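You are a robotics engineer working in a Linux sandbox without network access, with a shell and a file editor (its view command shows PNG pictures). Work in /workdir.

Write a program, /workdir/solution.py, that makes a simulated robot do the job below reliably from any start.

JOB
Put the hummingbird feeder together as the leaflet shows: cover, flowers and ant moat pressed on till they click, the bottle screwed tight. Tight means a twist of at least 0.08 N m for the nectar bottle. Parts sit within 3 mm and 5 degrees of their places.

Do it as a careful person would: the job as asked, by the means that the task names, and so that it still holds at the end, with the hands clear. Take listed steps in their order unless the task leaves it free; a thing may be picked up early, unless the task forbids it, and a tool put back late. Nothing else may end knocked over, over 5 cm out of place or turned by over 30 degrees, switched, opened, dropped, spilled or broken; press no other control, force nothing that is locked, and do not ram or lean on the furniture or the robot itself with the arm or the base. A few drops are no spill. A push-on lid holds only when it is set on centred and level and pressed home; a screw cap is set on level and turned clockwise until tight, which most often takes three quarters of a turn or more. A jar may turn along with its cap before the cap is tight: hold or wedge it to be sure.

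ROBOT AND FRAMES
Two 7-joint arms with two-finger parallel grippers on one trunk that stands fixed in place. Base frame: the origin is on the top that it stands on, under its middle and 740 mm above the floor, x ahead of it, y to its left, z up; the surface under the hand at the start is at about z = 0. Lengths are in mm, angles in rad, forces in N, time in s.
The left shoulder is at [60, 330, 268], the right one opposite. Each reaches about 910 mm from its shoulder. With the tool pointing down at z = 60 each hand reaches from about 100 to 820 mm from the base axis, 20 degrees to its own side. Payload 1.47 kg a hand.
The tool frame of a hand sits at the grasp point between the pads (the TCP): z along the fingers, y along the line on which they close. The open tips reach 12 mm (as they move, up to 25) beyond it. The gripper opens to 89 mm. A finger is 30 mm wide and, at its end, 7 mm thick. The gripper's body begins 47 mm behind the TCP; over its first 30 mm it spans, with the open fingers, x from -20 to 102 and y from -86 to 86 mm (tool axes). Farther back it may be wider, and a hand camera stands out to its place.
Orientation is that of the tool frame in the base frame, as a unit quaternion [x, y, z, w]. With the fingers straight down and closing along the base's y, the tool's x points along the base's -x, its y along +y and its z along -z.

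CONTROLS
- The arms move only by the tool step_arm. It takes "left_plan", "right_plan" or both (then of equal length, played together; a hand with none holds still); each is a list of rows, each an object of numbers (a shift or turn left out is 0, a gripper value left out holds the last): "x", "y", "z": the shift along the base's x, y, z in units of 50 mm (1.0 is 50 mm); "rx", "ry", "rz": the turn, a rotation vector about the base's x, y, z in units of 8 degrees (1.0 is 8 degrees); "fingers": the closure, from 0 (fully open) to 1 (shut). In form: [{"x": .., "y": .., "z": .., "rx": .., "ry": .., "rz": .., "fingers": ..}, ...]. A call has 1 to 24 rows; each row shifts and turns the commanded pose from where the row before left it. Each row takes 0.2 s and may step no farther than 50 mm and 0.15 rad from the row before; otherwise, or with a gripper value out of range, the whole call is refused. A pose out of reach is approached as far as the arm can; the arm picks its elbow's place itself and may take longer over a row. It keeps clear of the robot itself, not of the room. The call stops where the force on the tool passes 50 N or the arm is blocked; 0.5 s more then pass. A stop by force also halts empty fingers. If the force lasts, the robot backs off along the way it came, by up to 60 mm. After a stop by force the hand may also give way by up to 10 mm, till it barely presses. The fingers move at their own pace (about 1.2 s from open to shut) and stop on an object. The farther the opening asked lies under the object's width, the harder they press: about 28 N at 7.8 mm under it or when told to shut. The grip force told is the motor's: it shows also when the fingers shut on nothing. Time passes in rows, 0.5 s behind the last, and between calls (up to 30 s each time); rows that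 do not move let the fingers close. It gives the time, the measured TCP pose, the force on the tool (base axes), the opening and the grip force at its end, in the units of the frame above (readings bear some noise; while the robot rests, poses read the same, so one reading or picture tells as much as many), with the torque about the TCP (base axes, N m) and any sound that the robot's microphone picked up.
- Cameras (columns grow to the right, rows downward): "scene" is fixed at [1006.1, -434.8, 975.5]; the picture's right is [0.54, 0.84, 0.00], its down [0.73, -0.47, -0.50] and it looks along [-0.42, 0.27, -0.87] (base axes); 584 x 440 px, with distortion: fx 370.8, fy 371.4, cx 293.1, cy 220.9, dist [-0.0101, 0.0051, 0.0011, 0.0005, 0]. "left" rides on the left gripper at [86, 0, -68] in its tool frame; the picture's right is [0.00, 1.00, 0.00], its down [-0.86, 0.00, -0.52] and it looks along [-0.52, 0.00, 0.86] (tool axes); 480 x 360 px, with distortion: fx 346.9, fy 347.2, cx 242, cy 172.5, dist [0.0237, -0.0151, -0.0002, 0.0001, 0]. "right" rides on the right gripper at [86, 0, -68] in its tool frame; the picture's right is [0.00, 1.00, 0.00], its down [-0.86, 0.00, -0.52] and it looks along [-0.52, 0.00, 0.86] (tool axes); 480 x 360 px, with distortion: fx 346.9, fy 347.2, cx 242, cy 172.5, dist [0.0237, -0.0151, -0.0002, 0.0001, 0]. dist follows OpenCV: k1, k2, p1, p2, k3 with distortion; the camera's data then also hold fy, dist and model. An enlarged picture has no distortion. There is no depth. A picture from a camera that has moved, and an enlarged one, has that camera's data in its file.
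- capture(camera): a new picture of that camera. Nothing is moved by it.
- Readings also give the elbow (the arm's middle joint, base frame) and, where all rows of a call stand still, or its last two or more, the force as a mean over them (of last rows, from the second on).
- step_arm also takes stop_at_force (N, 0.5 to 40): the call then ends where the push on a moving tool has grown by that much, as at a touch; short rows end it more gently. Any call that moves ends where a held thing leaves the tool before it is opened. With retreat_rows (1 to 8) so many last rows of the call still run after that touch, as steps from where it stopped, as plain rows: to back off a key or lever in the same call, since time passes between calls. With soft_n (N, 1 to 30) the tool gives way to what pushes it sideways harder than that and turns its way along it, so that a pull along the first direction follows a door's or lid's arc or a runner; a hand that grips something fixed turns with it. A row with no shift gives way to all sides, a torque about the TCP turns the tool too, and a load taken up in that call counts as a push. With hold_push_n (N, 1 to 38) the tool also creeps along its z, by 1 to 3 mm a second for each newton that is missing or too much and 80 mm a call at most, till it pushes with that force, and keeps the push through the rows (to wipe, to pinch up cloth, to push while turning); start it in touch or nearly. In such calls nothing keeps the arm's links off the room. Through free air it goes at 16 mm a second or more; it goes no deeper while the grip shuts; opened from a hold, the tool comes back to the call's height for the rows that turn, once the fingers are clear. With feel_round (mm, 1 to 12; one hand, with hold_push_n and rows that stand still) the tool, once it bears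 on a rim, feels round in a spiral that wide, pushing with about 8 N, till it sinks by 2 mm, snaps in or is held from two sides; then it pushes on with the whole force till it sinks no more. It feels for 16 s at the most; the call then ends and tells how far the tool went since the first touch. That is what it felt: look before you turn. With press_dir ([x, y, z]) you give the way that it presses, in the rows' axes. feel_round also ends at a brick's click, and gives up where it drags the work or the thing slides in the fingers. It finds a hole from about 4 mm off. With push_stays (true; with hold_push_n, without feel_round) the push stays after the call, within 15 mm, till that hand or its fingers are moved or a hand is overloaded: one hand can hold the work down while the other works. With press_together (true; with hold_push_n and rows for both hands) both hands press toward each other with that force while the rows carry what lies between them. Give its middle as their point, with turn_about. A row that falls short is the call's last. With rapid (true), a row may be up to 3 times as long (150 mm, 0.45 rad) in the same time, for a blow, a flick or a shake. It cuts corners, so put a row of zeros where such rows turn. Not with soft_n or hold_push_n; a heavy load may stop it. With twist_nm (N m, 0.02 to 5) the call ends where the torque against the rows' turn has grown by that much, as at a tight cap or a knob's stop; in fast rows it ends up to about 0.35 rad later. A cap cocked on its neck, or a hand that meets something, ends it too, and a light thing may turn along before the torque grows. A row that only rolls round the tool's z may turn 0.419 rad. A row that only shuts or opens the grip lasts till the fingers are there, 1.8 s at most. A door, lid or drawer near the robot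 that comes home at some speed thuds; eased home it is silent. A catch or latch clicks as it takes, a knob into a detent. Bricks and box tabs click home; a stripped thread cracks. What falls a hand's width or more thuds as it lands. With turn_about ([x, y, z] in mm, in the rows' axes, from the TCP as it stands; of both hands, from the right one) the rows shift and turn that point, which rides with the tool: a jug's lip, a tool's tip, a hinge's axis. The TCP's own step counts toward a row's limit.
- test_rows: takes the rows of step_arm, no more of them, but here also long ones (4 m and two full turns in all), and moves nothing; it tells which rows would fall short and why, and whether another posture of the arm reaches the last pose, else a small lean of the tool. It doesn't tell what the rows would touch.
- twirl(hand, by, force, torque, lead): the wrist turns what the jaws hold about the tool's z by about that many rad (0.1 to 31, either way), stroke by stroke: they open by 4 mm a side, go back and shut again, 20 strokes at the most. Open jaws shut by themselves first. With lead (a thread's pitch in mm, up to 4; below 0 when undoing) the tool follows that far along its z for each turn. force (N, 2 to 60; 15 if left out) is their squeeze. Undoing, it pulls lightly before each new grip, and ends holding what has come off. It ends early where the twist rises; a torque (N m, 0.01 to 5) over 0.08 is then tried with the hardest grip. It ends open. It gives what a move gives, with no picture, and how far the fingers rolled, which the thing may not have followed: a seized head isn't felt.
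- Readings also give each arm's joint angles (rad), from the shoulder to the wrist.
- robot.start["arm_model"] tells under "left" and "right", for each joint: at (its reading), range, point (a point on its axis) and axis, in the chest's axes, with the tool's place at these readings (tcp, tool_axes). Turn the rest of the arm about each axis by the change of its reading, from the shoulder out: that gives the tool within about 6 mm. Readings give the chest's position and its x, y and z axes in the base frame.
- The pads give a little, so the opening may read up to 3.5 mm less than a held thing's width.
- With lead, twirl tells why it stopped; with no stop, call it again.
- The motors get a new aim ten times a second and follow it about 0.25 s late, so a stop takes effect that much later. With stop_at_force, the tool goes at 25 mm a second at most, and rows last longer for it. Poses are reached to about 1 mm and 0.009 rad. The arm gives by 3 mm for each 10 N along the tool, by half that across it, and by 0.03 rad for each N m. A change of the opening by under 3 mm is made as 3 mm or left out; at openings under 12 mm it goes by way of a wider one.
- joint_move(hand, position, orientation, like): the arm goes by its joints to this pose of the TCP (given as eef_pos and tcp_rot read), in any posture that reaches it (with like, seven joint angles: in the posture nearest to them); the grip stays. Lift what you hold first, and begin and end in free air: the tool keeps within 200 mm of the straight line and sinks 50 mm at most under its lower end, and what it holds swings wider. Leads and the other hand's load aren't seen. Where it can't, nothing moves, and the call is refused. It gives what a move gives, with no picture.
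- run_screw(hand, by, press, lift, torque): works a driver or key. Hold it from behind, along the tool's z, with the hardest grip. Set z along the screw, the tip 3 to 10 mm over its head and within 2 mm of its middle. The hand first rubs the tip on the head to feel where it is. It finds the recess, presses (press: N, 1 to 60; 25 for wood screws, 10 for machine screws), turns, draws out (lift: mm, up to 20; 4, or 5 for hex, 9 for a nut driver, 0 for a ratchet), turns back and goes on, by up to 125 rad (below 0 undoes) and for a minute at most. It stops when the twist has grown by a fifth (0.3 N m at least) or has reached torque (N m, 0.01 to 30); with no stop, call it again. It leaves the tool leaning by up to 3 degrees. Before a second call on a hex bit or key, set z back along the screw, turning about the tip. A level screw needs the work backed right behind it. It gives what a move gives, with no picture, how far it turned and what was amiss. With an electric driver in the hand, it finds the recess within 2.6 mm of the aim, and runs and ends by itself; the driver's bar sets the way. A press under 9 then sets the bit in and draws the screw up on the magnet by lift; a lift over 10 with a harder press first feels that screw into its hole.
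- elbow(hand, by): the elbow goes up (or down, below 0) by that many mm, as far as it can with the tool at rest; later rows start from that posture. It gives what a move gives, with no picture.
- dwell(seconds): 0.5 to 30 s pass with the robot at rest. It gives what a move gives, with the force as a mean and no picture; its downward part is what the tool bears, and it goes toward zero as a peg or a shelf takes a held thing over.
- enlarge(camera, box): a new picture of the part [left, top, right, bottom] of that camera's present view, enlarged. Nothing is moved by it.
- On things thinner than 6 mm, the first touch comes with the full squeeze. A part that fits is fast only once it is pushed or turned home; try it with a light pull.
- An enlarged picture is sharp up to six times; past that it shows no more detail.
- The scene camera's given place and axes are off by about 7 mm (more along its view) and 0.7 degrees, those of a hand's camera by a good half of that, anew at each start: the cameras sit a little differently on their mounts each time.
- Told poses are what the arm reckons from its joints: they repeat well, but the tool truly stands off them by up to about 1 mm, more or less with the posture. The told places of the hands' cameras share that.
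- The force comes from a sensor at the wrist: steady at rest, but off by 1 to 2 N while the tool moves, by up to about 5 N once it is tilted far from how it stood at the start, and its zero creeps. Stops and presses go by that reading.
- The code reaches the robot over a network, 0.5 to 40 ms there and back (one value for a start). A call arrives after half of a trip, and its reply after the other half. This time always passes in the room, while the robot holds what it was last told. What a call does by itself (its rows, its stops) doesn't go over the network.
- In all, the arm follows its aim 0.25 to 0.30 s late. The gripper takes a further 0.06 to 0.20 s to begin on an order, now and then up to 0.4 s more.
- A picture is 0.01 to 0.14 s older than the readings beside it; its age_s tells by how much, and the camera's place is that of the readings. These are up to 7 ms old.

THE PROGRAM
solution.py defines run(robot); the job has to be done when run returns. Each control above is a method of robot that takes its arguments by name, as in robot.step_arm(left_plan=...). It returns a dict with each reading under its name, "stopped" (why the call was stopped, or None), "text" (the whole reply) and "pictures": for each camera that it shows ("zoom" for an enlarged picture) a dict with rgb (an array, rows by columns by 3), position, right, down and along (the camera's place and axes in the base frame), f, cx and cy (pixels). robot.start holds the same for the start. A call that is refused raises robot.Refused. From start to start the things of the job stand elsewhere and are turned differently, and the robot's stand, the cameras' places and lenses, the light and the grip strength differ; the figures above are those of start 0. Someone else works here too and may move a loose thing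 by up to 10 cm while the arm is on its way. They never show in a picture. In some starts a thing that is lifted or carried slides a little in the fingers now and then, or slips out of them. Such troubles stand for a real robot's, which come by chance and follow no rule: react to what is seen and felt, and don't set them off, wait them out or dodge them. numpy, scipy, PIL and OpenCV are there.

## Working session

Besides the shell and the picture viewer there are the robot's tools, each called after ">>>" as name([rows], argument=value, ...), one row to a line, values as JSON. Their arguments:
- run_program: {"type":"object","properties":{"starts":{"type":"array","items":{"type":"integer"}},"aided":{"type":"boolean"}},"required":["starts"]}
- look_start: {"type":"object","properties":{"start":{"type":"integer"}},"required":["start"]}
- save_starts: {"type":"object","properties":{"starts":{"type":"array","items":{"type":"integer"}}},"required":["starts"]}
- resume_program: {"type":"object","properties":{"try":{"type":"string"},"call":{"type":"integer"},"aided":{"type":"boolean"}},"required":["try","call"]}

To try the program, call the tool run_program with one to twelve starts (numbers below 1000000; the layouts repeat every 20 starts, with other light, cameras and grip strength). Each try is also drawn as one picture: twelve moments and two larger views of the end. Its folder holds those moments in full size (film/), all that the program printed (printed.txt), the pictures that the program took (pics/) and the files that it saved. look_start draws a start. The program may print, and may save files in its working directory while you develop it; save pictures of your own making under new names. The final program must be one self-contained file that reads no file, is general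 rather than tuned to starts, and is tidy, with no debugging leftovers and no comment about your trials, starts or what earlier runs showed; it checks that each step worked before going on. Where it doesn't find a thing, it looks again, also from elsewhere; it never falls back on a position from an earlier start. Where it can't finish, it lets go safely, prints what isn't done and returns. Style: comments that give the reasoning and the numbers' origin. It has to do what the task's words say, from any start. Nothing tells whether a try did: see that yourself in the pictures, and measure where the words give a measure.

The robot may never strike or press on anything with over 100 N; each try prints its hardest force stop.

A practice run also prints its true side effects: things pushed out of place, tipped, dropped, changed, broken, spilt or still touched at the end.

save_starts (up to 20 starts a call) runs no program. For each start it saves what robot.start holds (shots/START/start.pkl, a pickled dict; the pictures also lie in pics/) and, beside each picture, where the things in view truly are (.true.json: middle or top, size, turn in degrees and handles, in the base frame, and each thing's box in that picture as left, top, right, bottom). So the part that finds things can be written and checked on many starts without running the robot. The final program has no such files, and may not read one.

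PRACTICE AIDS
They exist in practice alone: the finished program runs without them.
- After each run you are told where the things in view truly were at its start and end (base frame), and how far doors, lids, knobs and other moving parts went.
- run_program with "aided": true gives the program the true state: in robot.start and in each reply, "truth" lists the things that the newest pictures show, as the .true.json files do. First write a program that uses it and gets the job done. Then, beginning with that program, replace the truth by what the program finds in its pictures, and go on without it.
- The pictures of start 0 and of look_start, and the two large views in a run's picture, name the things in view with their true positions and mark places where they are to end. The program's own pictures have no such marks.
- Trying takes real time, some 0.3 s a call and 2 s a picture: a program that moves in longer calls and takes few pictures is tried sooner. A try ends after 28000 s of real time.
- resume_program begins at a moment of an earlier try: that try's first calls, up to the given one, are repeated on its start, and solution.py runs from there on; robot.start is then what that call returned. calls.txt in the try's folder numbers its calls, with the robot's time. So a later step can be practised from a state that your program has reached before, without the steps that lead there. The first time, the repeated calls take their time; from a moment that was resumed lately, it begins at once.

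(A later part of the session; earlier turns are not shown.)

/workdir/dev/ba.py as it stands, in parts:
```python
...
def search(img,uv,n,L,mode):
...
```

View /workdir/v/m.png

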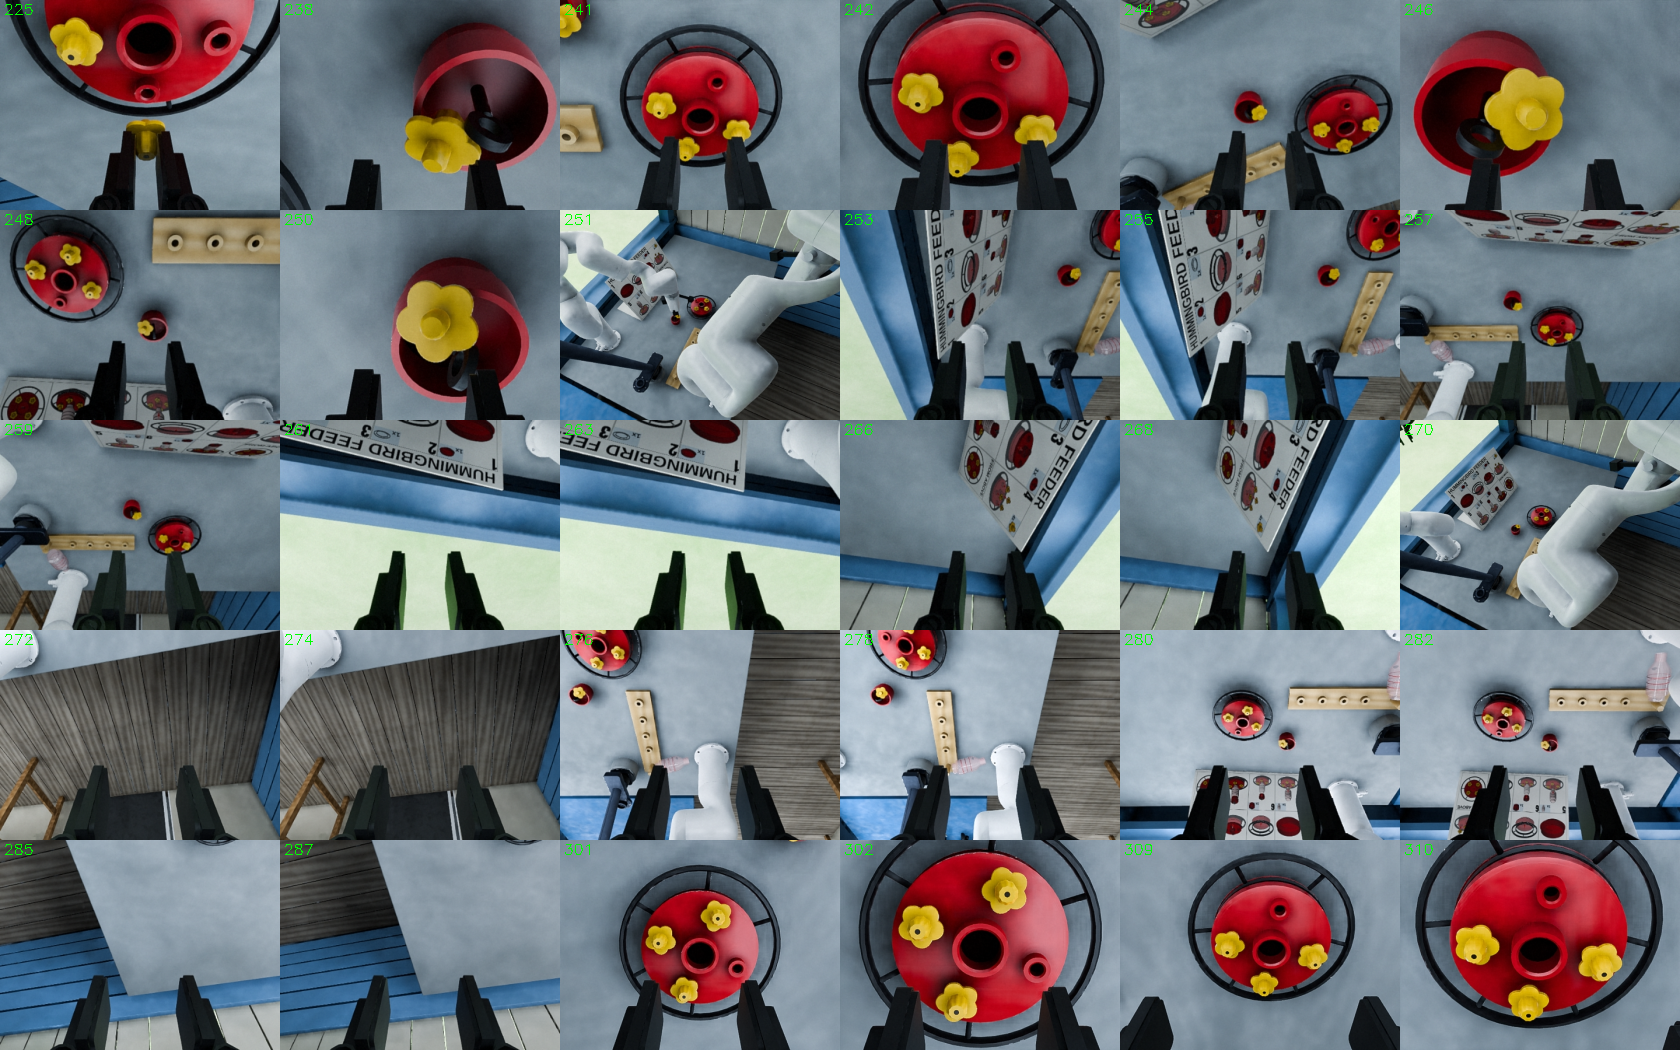

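```bash
cd /workdir && sed -n 98,306p src/36_find.py; cat exp/dev.py; cat dev/vw.py
```

```text
class TopView:
    """Views straightened onto a plane at about the parts' height and blended into one map."""

    STEP = 4.0

    def __init__(self, views, leaflet, low, high, height=18.0):
        x, y = np.meshgrid(*(np.arange(a, b, self.STEP) for a, b in zip(low, high)))
        self.points = np.dstack([x, y, np.full(x.shape, height)])
        self.views, self.weights, self.maps = views, [], {}
        for view in views:
            printed = np.zeros(view.rgb.shape[:2], 'u1')
            if leaflet is not None:
                # The leaflet's pictures show the same parts. Only what is before the camera is drawn.
                steps = np.linspace(0, 1, 30)[:, None]
                rim = np.vstack([a + steps * (b - a) for a, b in zip(leaflet, np.roll(leaflet, 1, 0))])
                if (view.depth(rim) > 30).sum() > 3:
                    fill(printed, view.project(rim[view.depth(rim) > 30]))
            seen = view.shows(self.points) & (view.sample(printed, view.project(self.points)) == 0)
            nearness = 500 / np.linalg.norm(self.points - view.at, axis=-1)  # the nearest view prevails
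            self.weights.append((seen * nearness ** 4).astype('f4'))
        self.seen = (sum(self.weights) > 0.05 * min(np.max(self.weights), 1)).astype('f4')

    def blend(self, colour):
        """The map of one colour. For the pale ones, overexposed pixels have little say."""
        if colour not in self.maps:
            total, weights = 0, 1e-9
            for view, weight in zip(self.views, self.weights):
                pixels = view.project(self.points)
                if colour in ('pink', 'wood'):
                    weight = weight * view.sample(view.unbleached, pixels)
                total = total + weight * view.sample(view.colour(colour), pixels)
                weights = weights + weight
            image = (total / weights * self.seen).astype('f4')
            self.maps[colour] = dark_lines(image) if colour == 'dark' else image
        return self.maps[colour]

    def vouch_for(self, place, radius):
        """Lets the surroundings of a place count as table, whatever their colour."""
        near = np.linalg.norm((self.points - place)[..., :2], axis=-1) < radius
        self.maps['grey'] = np.maximum(self.blend('grey'), near * self.seen)

    def band(self, image, inner, outer, least_seen, half=0.0, angle=0.0):
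        """Round each place, the mean of an image between two distances from a line 2 half long.
        Where less than the least share of that band was seen, the unseen counts as zero."""
        count = int((half + outer) / self.STEP)
        steps = np.arange(-count, count + 1) * self.STEP
        u, v = turn(-angle * Z)[:2, :2] @ np.reshape(np.meshgrid(steps, steps), (2, -1))
        distance = np.hypot(np.maximum(np.abs(u) - half, 0), v).reshape(len(steps), -1)
        kernel = ((distance >= inner) & (distance <= outer)).astype('f4')
        total, seen = (cv2.filter2D(each, -1, kernel / kernel.sum(), borderType=cv2.BORDER_CONSTANT)
                       for each in (image, self.seen))
        return total / np.maximum(seen, least_seen)

    def places(self, bands, half=0.0):
        """The spots (score, place, angle) that best match a pattern of bands (colour, inner and
        outer radius, weight), best first. Only those with grey round them are on this table."""
        angles = around(2 + 2 * int(half / 4))[:1 + int(half / 4)]
        scores = np.array([
            sum(weight * self.band(self.blend(colour), inner, outer, 0.6 if weight > 0 else 0.2, half, angle)
                for colour, inner, outer, weight in bands) for angle in angles])
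        size = bands[0][2]
        grey = self.band(self.blend('grey'), size + 15, size + 60, 0.33)
        best = scores.max(0) * np.clip(grey / 0.45, 0, 1)  # half of it may be other parts or the floor
        spots = []
        while best.max() > 0.12 and len(spots) < 8:
            at = np.unravel_index(best.argmax(), best.shape)
            spots.append((float(best[at]), self.points[at], angles[scores[(slice(None), *at)].argmax()]))
            best[np.linalg.norm(self.points - self.points[at], axis=-1) < 2 * size + half] = 0
        return spots


def silhouette_guesses(shape, rests, view, near, within):
    """Slides the shape's silhouette in each resting pose over the picture, up to within mm from a
    place. Returns the poses where they cover most of the colour and least else, best first. For speed
    the picture is shrunk till the shape is 48 px across."""
    shrink = min(1.0, 48 / (shape.size * view.pixels_per_mm(near)))
    colour, hidden = (cv2.resize(image, None, fx=shrink, fy=shrink, interpolation=cv2.INTER_AREA)
                      for image in (view.colour(shape.colour), view.robot_mask))
    colour = dark_lines(colour) if shape.colour == 'dark' else colour
    gain = np.where(hidden, -0.1, colour - 0.5).astype('f4')
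    pixel, slide, half = view.project(near), int(within * view.pixels_per_mm(near) * shrink) + 1, 34
    corner = np.round(pixel * shrink) - half - slide
    window = cv2.warpAffine(gain, np.c_[np.eye(2), -corner], (2 * (half + slide) + 1,) * 2,
                            borderValue=-0.2)
    guesses = []
    for rest in rests:
        height = shape.middle(rest)[2]
        at = view.ground(pixel, height) - rest[1] @ shape.centre
        stamp = np.zeros((2 * half + 1,) * 2, 'u1')
        for piece in shape.screens:
            fill(stamp, (view.project(at + piece @ rest[1].T) - pixel) * shrink + half)
        scores = cv2.matchTemplate(window, stamp.astype('f4'), cv2.TM_CCORR)
        _, score, _, best = cv2.minMaxLoc(scores)
        centre = view.ground((corner + best + half + 0.5) / shrink - 0.5, height)
        guesses.append((score, (centre - rest[1] @ shape.centre, rest[1])))
    return [pose for _, pose in sorted(guesses, key=lambda guess: -guess[0])]


def tilt_of(pose):
    return angle_between(pose[1][:, 2], Z)


def lying(pose):
    """Whether a part is on its side, where it can have rolled to any angle."""
    return abs(pose[1][2, 2]) < 0.95


def measure(shape, guess, view, floors):
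    """Fits a thing that lies about. floors(place) gives the heights that it can lie on there.

    One picture tells distance and a slight tilt poorly. So the thing is taken to rest on a floor
    as guessed, unless it fits clearly better leaning (by a share of 0.1), or even lying on something
    unknown (by 0.2). A pose that reaches into the table is the least likely."""
    loose, share = fit(shape, guess, [view], (8, 8, 3, 0.12, 0.12, 0.3))
    found = [(loose, share - 0.2)]
    starts = [(guess, guess[1], 0.003, 0.0), (loose, loose[1], 0.03, 0.1)]
    if length(shape.middle(loose) - shape.middle(guess)) > 4:
        starts.append((loose, guess[1], 0.003, 0.0))
    for near, rotation, lean, doubt in starts:
        middle = shape.middle(near)
        for floor in floors(middle):
            height = shape.middle(shape.standing(rotation, middle, floor))[2]
            start = shape.standing(rotation, view.ground(view.project(middle), height), floor)
            slack = 8, 8, 0.4, 0.3 if lying(start) else lean, lean, 0.3
            pose, share = fit(shape, start, [view], slack, frame=turn(azimuth(rotation[:, 2]) * Z))
            found.append((pose, share - doubt))
    return best_of((pose, share - 0.3 * (shape.lowest(pose) < -3)) for pose, share in found)


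def measure_held(shape, guess, view):
    """Fits a held thing, in the tool frame. It counts as slid only if that fits well and clearly
    better: among the fingers' edges and shadows a poor fit is found almost anywhere."""
    def fitted(start, slack, reaches):
        pose, share = fit(shape, compose(view.tool, start), [view], slack, reaches, view.tool[1])
        return compose(invert(view.tool), pose), share

    firm = fitted(guess, (1.5, 0.5, 1.5, 0.005, 0.02, 0.02), (3, 2, 1.2))
    if firm[1] > 0.93:
        return firm
    pads = (tip_reach(view.width) - 10) * Z
    # It can turn about the line on which the jaws close. Held by a thin wall, it can also droop.
    turns = [turn(by * axis) for by in both_ways(0.15, 0.35) for axis in [Y] + [X] * (view.width < 12)]
    slides = [(5 * way, np.eye(3)) for way in (0 * X, X, -X, Z, -Z)]
    slides += [(pads - rotation @ pads, rotation) for rotation in turns]
    slack = 4, 1, 4, 0.03, 0.15, 0.05

    def likelihood(found):
        return found[1] - min(length(shape.middle(found[0]) - shape.middle(guess)), 10) / 100

    slid = max((fitted(compose(slide, guess), slack, (8, 5, 3, 2, 1.2)) for slide in slides), key=likelihood)
    return slid if slid[1] > max(firm[1] + 0.07, 0.83) else firm


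def outline_points(shape, pose, view):
    return pose[0] + contour(shape, pose, view, 4)[0] @ pose[1].T


def shown_share(shape, pose, view):
    return view.shows(outline_points(shape, pose, view)).mean()


def recognise(kind, view, near, floors):
    """The pose and share of the best fit to a part that lies within 35 mm of a place. A fit that
    is mostly hidden counts for less, as a few stray edges would bear it out. So does one that is
    farther off, which may be a neighbour."""
    guesses = []
    for rests in kind.rests:
        poses = [kind.shape.standing(rest, near, floors(near)[0]) for rest in rests]
        guesses += silhouette_guesses(kind.shape, poses, view, near, 35)[:kind.tries]

    def judged(guess):
        pose, share = measure(kind.shape, guess, view, floors)
        off = length((kind.shape.middle(pose) - near)[:2])
        return pose, share * min(1, shown_share(kind.shape, pose, view) / 0.6) - max(off - 10, 0) / 500

    best = best_of(map(judged, guesses))
    if kind.shape.stripes:  # they look the same end for end
        flipped = 2 * np.vstack(kind.shape.stripes).mean(0), turn(np.pi * X)
        best = best_of([best, judged(compose(best[0], flipped))])
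    return best


def spokes_turned(pose, view):
    """The ring's pose with its x axis along one of its six spokes, which the outline doesn't show.
    They are the thin dark lines that cross a circle midway between its hub and its rim."""
    points = pose[0] + circle(74, 11, 180) @ pose[1].T
    light = view.sample(view.logs.max(-1), view.project(points)[None])[0]
    thin = np.clip(np.minimum(np.roll(light, 3), np.roll(light, -3)) - light, 0, 0.3) * view.shows(points)
    return pose[0], pose[1] @ turn(np.angle(thin @ np.exp(6j * around(180))) / 6 * Z)


def ports_turned(pose, before, view, free_ports):
    """The cover's rotation, which its round outline doesn't show, but the holes of its free ports
    do. With no hole in sight it is as before. The fitted pose is the finer, if it agrees."""
    places = pose[0] + circle(PORT_CIRCLE, 23.5, 360) @ before.T
    rim, hole = (view.sample(view.logs.max(-1), view.project(places[:, None] + circle(radius, 0, 12)))
                 for radius in (7.2, 2.5))  # to both sides of the hole's edge at 4.8 mm
    # A hole is about half as bright as its rim at the most; a shadow on the cover is lighter.
    dark = np.clip(np.sort(rim, 1)[:, 1] - hole.mean(1) - 0.6, 0, 0.4)
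    degrees, scores = np.arange(-180, 180), np.zeros(360)
    for port in free_ports:
        scores += dark[(degrees + round(np.degrees(azimuth(port)))) % 360]
    # Of turns that fit alike, the smallest keeps the ports' order.
    scores = np.convolve(scores, np.hanning(13), 'same') * (1 - np.abs(degrees) / 240)
    if scores.max() < 0.5:
        return before
    seen = turn(np.radians(degrees[scores.argmax()]) * Z) @ before
    finer = (azimuth(pose[1][:, 0] @ seen) + np.pi / 4) % (np.pi / 2) - np.pi / 4
    return turn(finer * Z) @ seen if abs(finer) < 0.06 else seen


# ---- development layer: logs and overlays only
CAP = 900
def _dev():
    import os, sys, time, pickle, resource, traceback, builtins
    np.set_printoptions(precision=1, suppress=True, linewidth=250)
    G = globals(); log = open('log.txt', 'w'); st = dict(t=0, n=0, truth=[], k=0, fit=None); os.makedirs('ov', exist_ok=True); store = open('views.pkl', 'wb')
    def P(*a): builtins.print('%5.1f' % st['t'], *a, file=log, flush=True)
    def pr(*a): P('PRINT', *a); builtins.print('%.0f' % st['t'], *a)
    G['print'] = pr
    def wrap(cls, name):
        def deco(f):
            old = getattr(cls, name) if cls else G[name]
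            new = lambda *a, **k: f(old, *a, **k)
            setattr(cls, name, new) if cls else G.__setitem__(name, new)
        return deco
    def where():
        f, names = sys._getframe(3), []
        while f and len(names) < 3:
            if f.f_code.co_name not in ('<lambda>', '_', 'step', '<genexpr>'): names.append(f.f_code.co_name)
            f = f.f_back
        return '<'.join(names)
    def keep(v):
        if not hasattr(v, 'id'):
            v.id = st['k'] = st['k'] + 1
            d = {k: x for k, x in v.__dict__.items() if k not in ('logs', 'colours', 'robot_mask', 'rgb')}; d['png'] = cv2.imencode('.png', v.rgb)[1]; d['truth'] = st['truth']; d['t'] = st['t']; d['where'] = where()
            pickle.dump(('view', d), store); store.flush()
        return v
    def overlay(view, shape, pose, name, text):
        im = np.ascontiguousarray(view.rgb[:, :, ::-1]).copy(); im[view.robot_mask > 0] = im[view.robot_mask > 0] * 0.75 + (40, 10, 0)
        loc = contour(shape, pose, view, 5)[0]; W = pose[0] + loc @ pose[1].T
        for u, ok in zip(view.project(W), view.shows(W)):
            if abs(u).max() < 3000: cv2.circle(im, tuple(np.round(u * 8).astype(int).tolist()), 8, (0, 255, 0) if ok else (255, 0, 0), -1, shift=3)
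        cv2.putText(im, text, (4, 20), 0, .6, (0, 255, 255), 2); cv2.imwrite('ov/%03d_%s.jpg' % (view.id, name), im)
        pickle.dump(('fit', dict(id=view.id, name=name, pose=pose, text=text, mask=np.packbits(view.robot_mask))), store); store.flush()
    def against(part, pose):
        c = part.shape.middle(pose); L = [t for t in st['truth'] if part.name in t['name']]
        if not L: return ''
        t = min(L, key=lambda t: length(t['centre'] - c)); return 'err %s tilt %s' % (c - t['centre'], t['tilt'])
    @wrap(Rig, 'call')
    def _(old, self, control, **k):
        try: r = old(self, control, **k)
        except self.robot.Refused as e: P('REFUSED', control, where(), str(e)[:200]); raise
        st['t'] = r.get('time_s', st['t']); st['n'] += 1; st['truth'] = r.get('truth') or st['truth']
        if st['t'] > CAP: raise SystemError('time cap')
        if control == 'dwell': P('dwell', r['left_force'], r['right_force']); return r
        if control in ('capture', 'enlarge'):
            if r.get('heard'): P('HEARD', r['heard'])
            return r
        h = k.get('hand') or [x for x in k if 'plan' in x][0][:-5]; at, R = self.pose(h)
        extra = '|'.join(l for l in r['text'].split('\n') if not l.startswith(('left_', 'right_', 'chest', 'time_s', 'truth', 'stopped')) and 'joints allow' not in l)[:200]
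        P('  #%d' % st['n'], where(), h[0], at, 'tilt %.0f' % np.degrees(angle_between(R[:, 2], -Z)), 'F', np.array(r[h + '_force']), 'Tz', self.twist(h), 'w', self.width(h), 'q7 %.2f' % self.spin(h), k.get('hold_push_n', ''), ('STOP ' + r['stopped'][:110]) if r['stopped'] else '', extra)
        return r
    @wrap(Rig, 'view_of')
    def _(old, *a): return keep(old(*a))
    @wrap(Rig, 'calibrate')
    def _(old, self, hand):
        b = self.calibration[hand]; old(self, hand)
        if b != self.calibration[hand]: P('calib', hand, self.correction[hand][0], '%.2f' % self.calibration[hand])
    @wrap(Table, 'accept')
    def _(old, self, part, pose, share, view):
        w = where().split('<')[0]; w = sys._getframe(2).f_code.co_name
        P('SEE', w, part.name, 'v%d' % view.id, part.shape.middle(pose), 'tilt %.1f' % np.degrees(tilt_of(pose)), 'low %.1f' % part.shape.lowest(pose), 'share %.2f' % share, against(part, pose), 'LOW' if share <= part.kind.enough else '')
        overlay(view, part.shape, pose, w + '_' + part.name, '%.0fs %s %.2f' % (st['t'], w, share)); return old(self, part, pose, share, view)
    @wrap(None, 'fit')
    def _(old, shape, pose, views, *a, **k):
        r = old(shape, pose, views, *a, **k); st['fit'] = ((st['fit'] or [])[-1:] + [(r, views[-1])]); return r
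    @wrap(None, 'measure_held')
    def _(old, shape, b, v):
        r, share = old(shape, b, v); part = sys._getframe(2).f_locals['held'].part; pose = compose(v.tool, r)
        P('HAND', part.name, 'v%d' % v.id, 'd', shape.middle(r) - shape.middle(b), np.degrees(turn_between(b[1], r[1])), 'share %.2f' % share, against(part, pose), 'LOW' if share < .5 else '')
        pickle.dump(('fit', dict(id=v.id, name='guess_' + part.name, pose=b, text='')), store)
        overlay(v, shape, pose, 'hand_' + part.name, '%.0fs hand %.2f' % (st['t'], share)); return r, share
    @wrap(Table, 'spot')
    def _(old, self, views, parts, *a):
        old(self, views, parts, *a)
        for p in parts: P('SPOT', p.name, p.pose and p.place, 'v%d' % views[-1].id)
        if len(parts) > 1: P('leaflet', None if self.leaflet is None else self.leaflet.round().tolist(), 'tall', len(self.rig.obstacles['tall']))
    @wrap(Table, 'refine_board')
    def _(old, self, *a): r = old(self, *a); P('BOARD', self.board.place, '%.0f' % np.degrees(azimuth(self.board.pose[1][:, 0]))); return r
    @wrap(Job, 'plan')
    def _(old, self, part, targets):
        t0 = time.process_time(); r = old(self, part, targets)
        P('PLAN', part.name, r and (r[0], 'grip %d' % part.kind.grips.index(r[1]), r[2].place, r[2].tilt, r[2].seat is not None), 'cpu %.1f' % (time.process_time() - t0)); return r
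    @wrap(Job, 'run')
    def _(old, self):
        try: old(self)
        except Exception: P(traceback.format_exc()); raise
        finally: P('END cpu %.0f' % time.process_time(), 'MB', resource.getrusage(0).ru_maxrss // 1024)
_dev()
"""loads views.pkl of a run into View objects of the present source"""
import pickle, glob, types, numpy as np, cv2, sys
np.set_printoptions(precision=2, suppress=True, linewidth=200)
S = types.ModuleType('S'); sys.modules['S'] = S
exec(compile(''.join(open(f).read() for f in sorted(glob.glob('/workdir/src/*.py'))), 'S', 'exec'), S.__dict__)
def load(run):
    views, fits = {}, []
    with open(f'/workdir/runs/{run}/views.pkl', 'rb') as f:
        while True:
            try: k, d = pickle.load(f)
            except Exception: break
            if k == 'view': views[d['id']] = d
            else: fits.append(d)
    return views, fits
def view(d, correction=None):
    v = S.View.__new__(S.View); v.__dict__.update(d); v.rgb = cv2.imdecode(d['png'], 1)
    if correction is not None: v.at, v.axes = S.compose(v.told, correction)
    v.colours = {}
    if not hasattr(v, 'far'): v.far = np.inf
    return v
def draw(v, shape=None, pose=None, text='', mask=True):
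    im = np.ascontiguousarray(v.rgb[:, :, ::-1]).copy()
    if mask: im[v.robot_mask > 0] = im[v.robot_mask > 0] * 0.75 + (40, 10, 0)
    if shape is not None:
        loc = S.contour(shape, pose, v, 5)[0]; W = pose[0] + loc @ pose[1].T
        for u, ok in zip(v.project(W), v.shows(W)):
            if abs(u).max() < 3000: cv2.circle(im, tuple(np.round(u * 8).astype(int).tolist()), 8, (0, 255, 0) if ok else (255, 0, 0), -1, shift=3)
    cv2.putText(im, text, (4, 20), 0, .6, (0, 255, 255), 2)
    return im
def mont(ims, cols, out='/workdir/v/a.png', w=480):
    ims = [cv2.resize(i, (w, w * 3 // 4), interpolation=cv2.INTER_AREA) for i in ims]
    while len(ims) % cols: ims.append(np.zeros_like(ims[0]))
    cv2.imwrite(out, np.vstack([np.hstack(ims[i:i + cols]) for i in range(0, len(ims), cols)]))
def joints_of(d,hand):
    from scipy.optimize import least_squares
    rng=np.random.default_rng(0)
    for _ in range(60):
        r=least_squares(lambda q:(S.robot_balls(hand,q,89)[:27,:3]-d['balls'][hand][:27,:3]).ravel(),rng.uniform(S.JOINT_LOW,S.JOINT_HIGH),bounds=(S.JOINT_LOW-.2,S.JOINT_HIGH+.2))
        if r.cost<1: return r.x
def survey_views(V):
    return [view(d) for i,d in V.items() if d['t']<70 and d['far']==np.inf and abs(d['focal'][0]-347)<15][:16]
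```

```bash
cd /workdir && python3 - <<'E'
import glob,re,numpy as np
rows=[]
for f in sorted(glob.glob('runs/03[0-5]_*/log.txt')+glob.glob('runs/027_*/log.txt')):
    L=open(f).read().split('\n'); part=None; prev=None
    for l in L:
        m=re.search(r'HAND (\w+)',l)
        if m: part=m.group(1)
        m=re.search(r'#\d+ (\S+) ([lr]) \[([^\]]+)\]',l)
        if m:
            at=np.array(m.group(3).split(),float)
            if m.group(1).startswith('feel<put_down'):
                entry=dict(basin=0,ring=20,cover=8.5,flower=9,bottle=15.5,moat=12.5)[part]
                rows.append((part,m.group(1).split('<')[-1],round(entry+25-(prev[2]-at[2]),1),'STOP' in l,f.split('/')[1],l[:6]))
            prev=at
import collections
g=collections.defaultdict(list)
for r in rows: g[r[0],r[1]].append(r[2])
for k,v in sorted(g.items()): print(k,len(v),np.round(np.percentile(v,[0,50,90,100]),1))
print([r for r in rows if r[2]>4.5])
E
grep -h PRINT runs/03[2-5]_*/log.txt | sed 's/^ *[0-9.]* PRINT //; s/the \(left\|right\) /the X /; s/(\(left\|right\) hand)//' | cut -c1-90 | sort | uniq -c | sort -rn
```

```text
('basin', 'move') 45 [-1.   0.3  2.   9.8]
('bottle', 'move') 24 [-1.1  0.4  1.4  6.6]
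('bottle', 'recover') 7 [-2.2 -0.1 13.4 30.7]
('flower', 'move') 35 [-0.9  0.4  3.8  5.6]
('flower', 'recover') 5 [0.7 1.1 2.7 2.7]
('moat', 'move') 2 [-0.6 -0.1  0.4  0.5]
('moat', 'recover') 2 [-0.1  0.2  0.4  0.5]
[('basin', 'move', np.float64(9.8), True, '027_start23', ' 59.4 '), ('flower', 'move', np.float64(5.2), True, '027_start23', '245.8 '), ('bottle', 'move', np.float64(6.6), True, '027_start39', '333.2 '), ('flower', 'move', np.float64(5.4), True, '031_start40', '156.0 '), ('flower', 'move', np.float64(4.9), True, '032_start60', '274.9 '), ('flower', 'move', np.float64(5.6), True, '034_start80', '156.4 '), ('basin', 'move', np.float64(5.0), True, '034_start86', ' 62.9 '), ('bottle', 'recover', np.float64(30.7), True, '034_start96', '323.9 '), ('basin', 'move', np.float64(5.7), True, '035_start1016', ' 53.3 ')]
     35 The feeder is assembled.
     18 the flowers: no hand gets at the flower
      4 the flowers: the X arm was stopped: stopped : the held thing left the tool; the commanded 
      3 the ring: the fingers missed the ring
      3 the flowers: the flower is not in the fingers as it should be
      3 the flowers: the fingers met something on their way to the flower
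      3 the bottle: the X hand finds no way there
      2 the cover: the cover has shifted too far for this grip
      2 the cover: the X hand finds no way there
      2 the bottle: the bottle is not in the fingers as it should be
      2 the bottle: the X arm was stopped: stopped : the held thing left the tool; the commanded p
      1 the ring: the ring is no longer as it was
      1 the ring: the fingers missed the basin
      1 the flowers: the flower is no longer as it was
      1 the flowers: the fingers missed the flower
      1 the flowers: the X hand finds no way there
      1 the cover: the cover slipped out
      1 the cover: the cover is no longer as it was
      1 the cover: the X arm was stopped: stopped : the held thing left the tool; the commanded po
      1 the cover: no hand gets at the cover
      1 the bottle: the bottle has shifted too far for this grip
      1 the ant moat: the moat is no longer as it was
      1 the ant moat: the moat has shifted too far for this grip
      1 the ant moat: the fingers met something on their way to the moat
      1 Not done: the flowers, the bottle, the ant moat
```

```bash
cd /workdir && grep -n "feel<put_down" -B8 -A3 runs/034_start96/log.txt | sed -n '/31[0-9]\.\|32[0-9]\./p' | cut -c1-200; echo; grep -c "" /dev/null; for f in runs/03[0-5]_*/log.txt runs/027_*/log.txt; do grep -H "SEE follow \(basin\|ring\|cover\).*LOW" $f | cut -c6-170; done | awk '{print}' | head -30
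```

```text
43- 50.7   #49 joint_move<leg<reach r [319.   -9.2 102.8] tilt 0 F [0.  0.1 0.2] Tz 0.0 w 21.4 q7 1.15   
45- 51.5   #51 line<pick<move r [319.1  -9.6  92.5] tilt 0 F [-0.1 -0.3 -0.1] Tz -0.01 w 21.4 q7 1.16   
46- 54.1   #52 feel<pick<move r [319.1  -9.6  47.6] tilt 0 F [-0.2  0.1  0.1] Tz 0.0 w 21.4 q7 1.25   
47- 55.5   #53 fingers<pick<move r [319.1  -9.5  47.8] tilt 0 F [-0.2  0.2  0.3] Tz 0.01 w 5.1 q7 1.25   
48- 56.5   #54 line<lift<pick r [319.3  -9.6 102.7] tilt 0 F [ 0.1 -0.1 -0.8] Tz 0.0 w 5.1 q7 1.15   
248-310.0   #241 joint_move<leg<reach l [ 441.3 -121.3  168.2] tilt 16 F [0.8 0.3 0.4] Tz 0.01 w 72.5 q7 -1.64   
253-312.9 SEE confirm bottle v71 [ 439.6 -113.8   27.2] tilt 90.4 low -0.0 share 0.90 err [-0.4  1.2  0.2] tilt 90 
254-313.9   #246 line<pick<bring l [ 388.6 -104.2   96.9] tilt 30 F [0.5 0.1 1.3] Tz -0.01 w 72.5 q7 -1.63   
255-317.4   #247 feel<pick<bring l [ 425.1 -110.8   32.5] tilt 30 F [0.7 0.9 1. ] Tz -0.06 w 72.5 q7 -1.74   
256-319.3   #248 fingers<pick<bring l [ 425.3 -111.    32.6] tilt 30 F [0.1 0.9 1.2] Tz -0.07 w 53.4 q7 -1.74   
257-320.5   #249 line<lift<pick l [ 425.4 -110.7   87. ] tilt 30 F [0.5 0.5 0.6] Tz -0.04 w 52.6 q7 -1.57   
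258-320.5 HAND bottle v72 d [-0.1  0.  -0.3] [-0.   0.   0.2] share 0.22 err [-0.9  0.6 15.7] tilt 115 LOW
259-320.5 PRINT the bottle: the bottle is not in the fingers as it should be
260-322.6   #251 joint_move<leg<reach l [460.6 -87.9  73.1] tilt 30 F [0.9 0.5 1.6] Tz -0.05 w 52.6 q7 -1.56   
261:323.9   #252 feel<put_down<recover l [460.7 -87.1  63.3] tilt 30 F [0.3 1.2 1.4] Tz -0.07 w 52.6 q7 -1.59  STOP stopped in row 1 (left hand): the force on the tool changed by as much as was asked;
262-325.1   #253 fingers<release<put_down l [460.7 -87.2  63.3] tilt 30 F [0.5 0.7 1.1] Tz -0.04 w 72.2 q7 -1.59   
263-326.2   #254 line<release<put_down l [418.1 -78.3 136.9] tilt 30 F [0.9 0.5 0.7] Tz -0.04 w 72.2 q7 -1.45   
264-328.9   #255 joint_move<leg<reach l [ 491.1 -117.7  160.7] tilt 2 F [0.3 0.  0.6] Tz 0.0 w 72.2 q7 0.24   

0
030_start32/log.txt:299.0 SEE follow cover v71 [ 323.4 -230.    45. ] tilt 0.0 low 30.0 share 0.00 err [-0.6 -0.  -0. ] tilt 0 LOW
030_start32/log.txt:412.4 SEE follow cover v81 [ 324.1 -229.    45. ] tilt 0.0 low 30.0 share 0.00 err [ 0.1  7.  -0. ] tilt 0 LOW
030_start42/log.txt: 77.5 SEE follow basin v31 [219.  -59.2  19.2] tilt 0.0 low 0.0 share 0.12 err [102.   98.8  -0.8] tilt 0 LOW
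030_start42/log.txt:169.4 SEE follow ring v51 [ 124.  -159.    27.4] tilt 0.0 low 18.3 share 0.48 err [-1.  -2.  -0.6] tilt 0 LOW
030_start42/log.txt:345.4 SEE follow cover v81 [ 128.7 -159.    45. ] tilt 0.0 low 30.0 share 0.00 err [-1.3  3.  -0. ] tilt 0 LOW
030_start42/log.txt:378.3 SEE follow cover v85 [ 131.4 -162.4   45. ] tilt 0.0 low 30.0 share 0.00 err [ 1.4 -0.4 -0. ] tilt 0 LOW
030_start44/log.txt:271.3 SEE follow cover v69 [382.8 163.3  45. ] tilt 0.0 low 30.0 share 0.44 err [-0.2 -1.7  0. ] tilt 0 LOW
030_start45/log.txt:101.9 SEE follow ring v37 [203.8 147.8  27.6] tilt 0.0 low 18.5 share 0.36 err [-2.2 -1.2 -0.4] tilt 0 LOW
030_start49/log.txt:285.1 SEE follow cover v72 [ 421.6 -140.    45. ] tilt 0.0 low 30.0 share 0.32 err [-0.4  1.  -0. ] tilt 0 LOW
030_start52/log.txt:295.3 SEE follow cover v71 [ 381.7 -211.6   45. ] tilt 0.0 low 30.0 share 0.51 err [-2.3  1.4 -0. ] tilt 0 LOW
030_start56/log.txt:109.2 SEE follow ring v38 [383.7  74.   27.4] tilt 0.0 low 18.3 share 0.54 err [-0.3 -2.  -0.6] tilt 0 LOW
031_start42/log.txt:333.7 SEE follow cover v86 [220.1 -67.5  45. ] tilt 0.0 low 30.0 share 0.36 err [ 1.1 -1.5 -0. ] tilt 0 LOW
031_start51/log.txt:116.2 SEE follow ring v35 [422.7 134.3  27.5] tilt 0.0 low 18.4 share 0.00 err [-0.3 -0.7 -0.5] tilt 0 LOW
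031_start53/log.txt:268.8 SEE follow cover v71 [335.6 218.2  45. ] tilt 0.0 low 30.0 share 0.50 err [ 7.6 -5.8  0. ] tilt 0 LOW
031_start54/log.txt:295.5 SEE follow cover v76 [285.9 204.   45. ] tilt 0.0 low 30.0 share 0.24 err [ 6.9 -4.   0. ] tilt 0 LOW
031_start54/log.txt:416.0 SEE follow cover v100 [277.3 203.7  45. ] tilt 0.0 low 30.0 share 0.36 err [ 0.3  0.7 -0. ] tilt 0 LOW
031_start57/log.txt:280.0 SEE follow cover v67 [357.1 167.2  45. ] tilt 0.0 low 30.0 share 0.40 err [1.1 0.2 0. ] tilt 0 LOW
032_start32/log.txt:294.4 SEE follow cover v71 [ 321.2 -227.1   45. ] tilt 0.0 low 30.0 share 0.00 err [-0.8 -0.1  0. ] tilt 0 LOW
032_start32/log.txt:389.8 SEE follow cover v82 [ 321.1 -226.1   45. ] tilt 0.0 low 30.0 share 0.00 err [-1.9  3.9 -0. ] tilt 0 LOW
032_start32/log.txt:400.0 SEE follow cover v88 [ 322.2 -230.1   45. ] tilt 0.0 low 30.0 share 0.00 err [-0.8 -0.1  0. ] tilt 0 LOW
032_start32/log.txt:410.4 SEE follow cover v94 [ 322.7 -230.3   45. ] tilt 0.0 low 30.0 share 0.00 err [-0.3 -0.3  0. ] tilt 0 LOW
032_start32/log.txt:421.8 SEE follow cover v100 [ 322.4 -229.5   45. ] tilt 0.0 low 30.0 share 0.00 err [-0.6  0.5  0. ] tilt 0 LOW
032_start32/log.txt:432.6 SEE follow cover v106 [ 322.5 -229.6   45. ] tilt 0.0 low 30.0 share 0.00 err [-0.5  0.4  0. ] tilt 0 LOW
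032_start32/log.txt:445.0 SEE follow cover v112 [ 322.6 -229.4   45. ] tilt 0.0 low 30.0 share 0.00 err [-0.4  0.6  0. ] tilt 0 LOW
032_start51/log.txt:135.7 SEE follow ring v35 [422.3 134.   27.5] tilt 0.0 low 18.4 share 0.00 err [-0.7 -2.  -0.5] tilt 0 LOW
032_start59/log.txt:338.3 SEE follow cover v78 [328.9 200.4  45. ] tilt 0.0 low 30.0 share 0.31 err [-0.1  6.4  0. ] tilt 0 LOW
032_start61/log.txt:330.3 SEE follow cover v88 [ 455.1 -134.5   45. ] tilt 0.0 low 30.0 share 0.32 err [1.1 7.5 0. ] tilt 0 LOW
032_start66/log.txt:283.3 SEE follow cover v73 [297.  221.6  45. ] tilt 0.0 low 30.0 share 0.00 err [ 2.  -2.4  0. ] tilt 0 LOW
034_start82/log.txt:242.4 SEE follow cover v66 [220.  -61.3  45. ] tilt 0.0 low 30.0 share 0.36 err [ 0.  -0.3 -0. ] tilt 0 LOW
034_start84/log.txt:272.9 SEE follow cover v69 [385.5 166.6  45. ] tilt 0.0 low 30.0 share 0.00 err [-1.5 -0.4  0. ] tilt 0 LOW
```

```bash
cd /workdir && cat dev/fake.py | head -150; cat dev/fall.sh
```

```text
# dry run on a kinematic stand-in with oracle vision: python3 fake.py 0,1,2 [seed] [-v]
import os; os.environ['OMP_NUM_THREADS']='1'; os.environ['OPENBLAS_NUM_THREADS']='1'
from data import *
import time, json, traceback
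LAY=pickle.load(open('/workdir/dev/layouts.pkl','rb')); V='-v' in sys.argv
class Dummy:
    def __init__(s): s.tool=None
    def shows(s,p): return np.ones(len(p))
    def pixels_per_mm(s,p): return 1
class Fake:
    class Refused(Exception): pass
    def __init__(s,i,seed):
        s.start=pickle.load(open(f'/workdir/shots/{i}/start.pkl','rb')); rng=s.rng=np.random.default_rng(seed*100+i)
        s.q={h:np.array(s.start[h+'_joint angles']) for h in HANDS}; s.w={h:89. for h in HANDS}; s.t=0; s.n=0; s.pics=0; s.things=[]; s.ev=[]; s.turned=0; s.carried=None
        for name,c,size,yaw,tilt in LAY[i]:
            c=np.array(c,float)
            if 'leaflet' in name:
                if i==3:
                    f='/workdir/dev/tall3.pkl'
                    if not os.path.exists(f):
                        D=load('006_start3')[3]; C=corrections(D); W=[mk(v,C[v['camera']]) for v in D['views'] if v['tag'][:4]=='pair' and v['camera']!='scene']
                        pickle.dump(REAL_TALL(list(zip(W[::2],W[1::2]))),open(f,'wb'))
                    s.tall=pickle.load(open(f,'rb')); continue
                a=heading(yaw); b=np.cross(Z,a); b=b*np.sign(b@(c-np.r_[LAY[i][0][1]])); c[2]=0
                co=np.array([c-215*a-100*b,c+215*a-100*b,c+215*a+75*b+270*Z,c-215*a+75*b+270*Z]); s.tall=co,leaflet_columns(co); continue
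            k=[k for k in KINDS if k in name or k[:6] in name][0]; K=KINDS[k]
            if k=='bottle': R=leaning(np.pi/2,[yaw+np.pi*(seed%2)])[0]
            elif tilt: R=leaning(np.radians(tilt),[rng.uniform(0,6.3)])[0]
            else: R=turn(yaw*Z)
            s.things.append([K,K.shape.standing(R,c,12 if k=='flower' and c[2]>20 else 0),None])
        while sum(t[0].name=='flower' for t in s.things)<4:
            c=np.array([t[1][0] for t in s.things if t[0].name=='flower'][0])+np.r_[rng.uniform(-120,120,2),0]; c[2]=0
            if ball_gaps(c[None,None],0,np.vstack([t[0].shape.columns(t[1])[:,[0,1,3,2]]*(1,1,0,1) for t in s.things]+[[(0,0,0,60),(60,330,0,70),(60,-330,0,70)]]))[0]>17:
                s.things.append([KINDS['flower'],FLOWER.standing(leaning(rng.choice([0,.72,2.16]),[rng.uniform(0,6.3)])[0],c),None])
        if not any(t[0].name=='moat' for t in s.things): s.things.append([KINDS['moat'],(vec(250,0,0),np.eye(3)),None]); s.ev.append('(moat made up)')
    def true(s,part):
        for t in s.things:
            if t[2] is part: return t
        for t in s.things:
            if t[2] is None and t[0] is part.kind: t[2]=part; return t
    def rep(s,**kw):
        r=dict(dict(stopped=None,text='',time_s=round(s.t,1)),**kw); s.n+=1
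        for h in HANDS:
            p,R=tool_at(h,s.q[h]); r.update({h+'_eef_pos':p,h+'_tcp_rot':Rotation.from_matrix(R).as_quat(),h+'_joint angles':s.q[h],h+'_gripper_width':s.w[h],h+'_force':[0,0,0],h+'_wrist_torque':[0,0,.2*(s.turned>13 and s.w[h]<60)]})
        return r
    def dwell(s,seconds): s.t+=seconds; return s.rep(left_force=[0,0,0],right_force=[0,0,0])
    def joint_move(s,hand,position,orientation,like): s.t+=1+abs(s.q[hand]-like).max(); s.q[hand]=np.array(like); return s.rep()
    def step_arm(s,**kw):
        job=s.job; heard=None; stopped=None
        stack=[x[0].f_code.co_name for x in traceback.walk_stack(sys._getframe())]
        if 'press' in stack:
            k=[k for k in kw if 'plan' in k][0]; s.t+=.8; down=kw[k][0]['z']<0; s.pushes=(getattr(s,'pushes',0)+1)*down
            return s.rep(heard='snap' if s.pushes==5 and not (s.carried and s.carried[0][0].name=='moat') else None)
        if 'nudge' in stack and kw.get('stop_at_force')==8:
            k=[k for k in kw if 'plan' in k][0]; t=s.true(sys._getframe(5).f_locals['flower']); by=sum(vec(r['x'],r['y'],0) for r in kw[k])*50*7/8; t[1]=shifted(t[1],by); s.ev.append('NUDGE')
        if 'shove' in stack and kw.get('stop_at_force')==8: s.ev.append('SHOVE')
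        if 'stop_at_force' in kw and sys._getframe(4).f_code.co_name=='tamp':
            k=[k for k in kw if 'plan' in k][0]; kw[k]=kw[k]+[{'z':.1}]
        for h in HANDS:
            for row in kw.get(h+'_plan',[]):
                if 'fingers' in row:
                    w=89*(1-row['fingers']); p,R=tool_at(h,s.q[h])
                    if w<1:
                        t=min(s.things,key=lambda t:min([length(compose(t[1],g)[0]-p) for G in t[0].grips for g in G.poses]+[999]))
                        d,G=min([(length(compose(t[1],g)[0]-p),G.width) for G in t[0].grips for g in G.poses])
                        if job.table.bottle in job.table.mounted and job.table.bottle not in job.home: w=54
                        elif d<2: w=G; s.carried=(t,compose(invert((p,R)),t[1]))
                    elif s.carried:
                        t,rel=s.carried; s.carried=None; pose=compose((p,R),rel)
                        if t[2] not in job.table.mounted:
                            tl=tilt_of(pose)
                            if t[0].name=='flower' and tl>.1: pose=FLOWER.standing(leaning(.72 if tl<1.5 else 2.16,[azimuth(-pose[1][:,2])])[0],FLOWER.middle(pose))
                            else: pose=t[0].shape.standing(pose[1],t[0].shape.middle(pose))
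                        t[1]=pose
                    s.t+=abs(s.w[h]-w)/74+.2; s.w[h]=w; continue
                g=lambda *k:np.array([row.get(x,0) for x in k],float)
                p,R=tool_at(h,s.q[h]); p=p+50*g('x','y','z'); R=turn(np.radians(8*g('rx','ry','rz')))@R
                q,ok=solve_joints(h,p[None],R[None],s.q[h][None])
                if not ok[0] and (abs(tool_at(h,q[0])[0]-p).max()>1 or abs(q[0]-s.q[h]).max()>1): s.ev.append('SHORT')
                else: s.q[h]=q[0]
                s.t+=max(.2,length(g('x','y','z'))*2*('stop_at_force' in kw))
                if 'hold_push_n' in kw and 'rz' in row:
                    s.turned-=np.radians(8*row['rz'])
                    if s.turned>13 and 'twist_nm' in kw: stopped='twist'; break
        s.t+=.5; return s.rep(heard=heard,stopped=stopped)
REAL_TALL=S.tall_things
def patch(f):
    def pic(*a): f.pics+=1; return Dummy()
    S.Rig.capture=S.Rig.close_up=pic; S.Rig.calibrate=lambda *a:None
    S.tall_things=lambda pairs:f.tall
    def spot(self,views,parts,bounds=None):
        for p in parts:
            t=f.true(p)
            if t: c=p.shape.middle(t[1]); self.guess(p,c+np.r_[f.rng.normal(0,4,2),0],t[1][1] if p.name in('board','bottle') else np.eye(3)); self.standing_room.append(c[:2])
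    S.Table.spot=spot
    S.Table.refine_board=lambda self,*a:self.note(self.board,f.true(self.board)[1],1) or True
    def see(self,part,hand,*a): f.pics+=1; self.note(part,part.pose if part in self.mounted else f.true(part)[1],1); return True
    S.Table.identify=S.Table.confirm=see
    S.Table.track=S.Table.follow=lambda self,*a:bool(pic())
    S.Job.look_in_hand=lambda self:pic() and 1.
    def plan(self,part,targets):
        t0=time.process_time(); r=PLAN(self,part,targets); dt=time.process_time()-t0
        if r: g=r[1]; f.ev.append(f"{part.name[:3]}{'>' if r[2].seat is not None else '~'}{r[0][0]}{np.degrees(angle_between(-g.poses[0][1][:,2],Z)):.0f}"+(f'/{r[2].tilt}'+'R'*(g.cost>=4) if r[2].seat is None else '')+(f'[{dt:.0f}s]' if dt>3 else ''))
        else: f.ev.append(f'{part.name[:3]}X'+(f'[{dt:.0f}s]' if dt>3 else ''))
        return r
    S.Job.plan=plan; S.print=lambda *a:f.ev.append('"'+' '.join(map(str,a))+'"')
PLAN=S.Job.plan
if __name__=='__main__':
  for i in (range(20) if sys.argv[1]=='all' else map(int,sys.argv[1].split(','))):
    f=Fake(i,int(sys.argv[2])); patch(f); t0=time.process_time(); f.job=S.Job(f)
    try: f.job.run()
    except Exception: traceback.print_exc()
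    ev=[e for k,e in enumerate(f.ev) if e not in f.ev[:k] or 'flo' in e[:3] and 'X' not in e]
    print(i,f't={f.t:.0f} calls={f.n} pics={f.pics} cpu={time.process_time()-t0:.0f} site={f.job.table.frame[0][:2].round()}',*ev,flush=True)
#!/bin/bash
# fall.sh seed: the fake on all layouts
cd /workdir/dev; python3 -c "import data"; (timeout 570 python3 fake.py 0,1,2,3,4,5,6,7,8,9 $1 > /tmp/a.txt 2>&1 &) ; sleep 2; timeout 560 python3 fake.py 10,11,12,13,14,15,16,17,18,19 $1 > /tmp/b.txt 2>&1; while pgrep -f "fake.py 0,1" >/dev/null; do sleep 1; done; cat /tmp/a.txt /tmp/b.txt | sed 's/"The feeder is assembled."/OK/; s/calls=[0-9]* pics=[0-9]* //' | cut -c1-330
```

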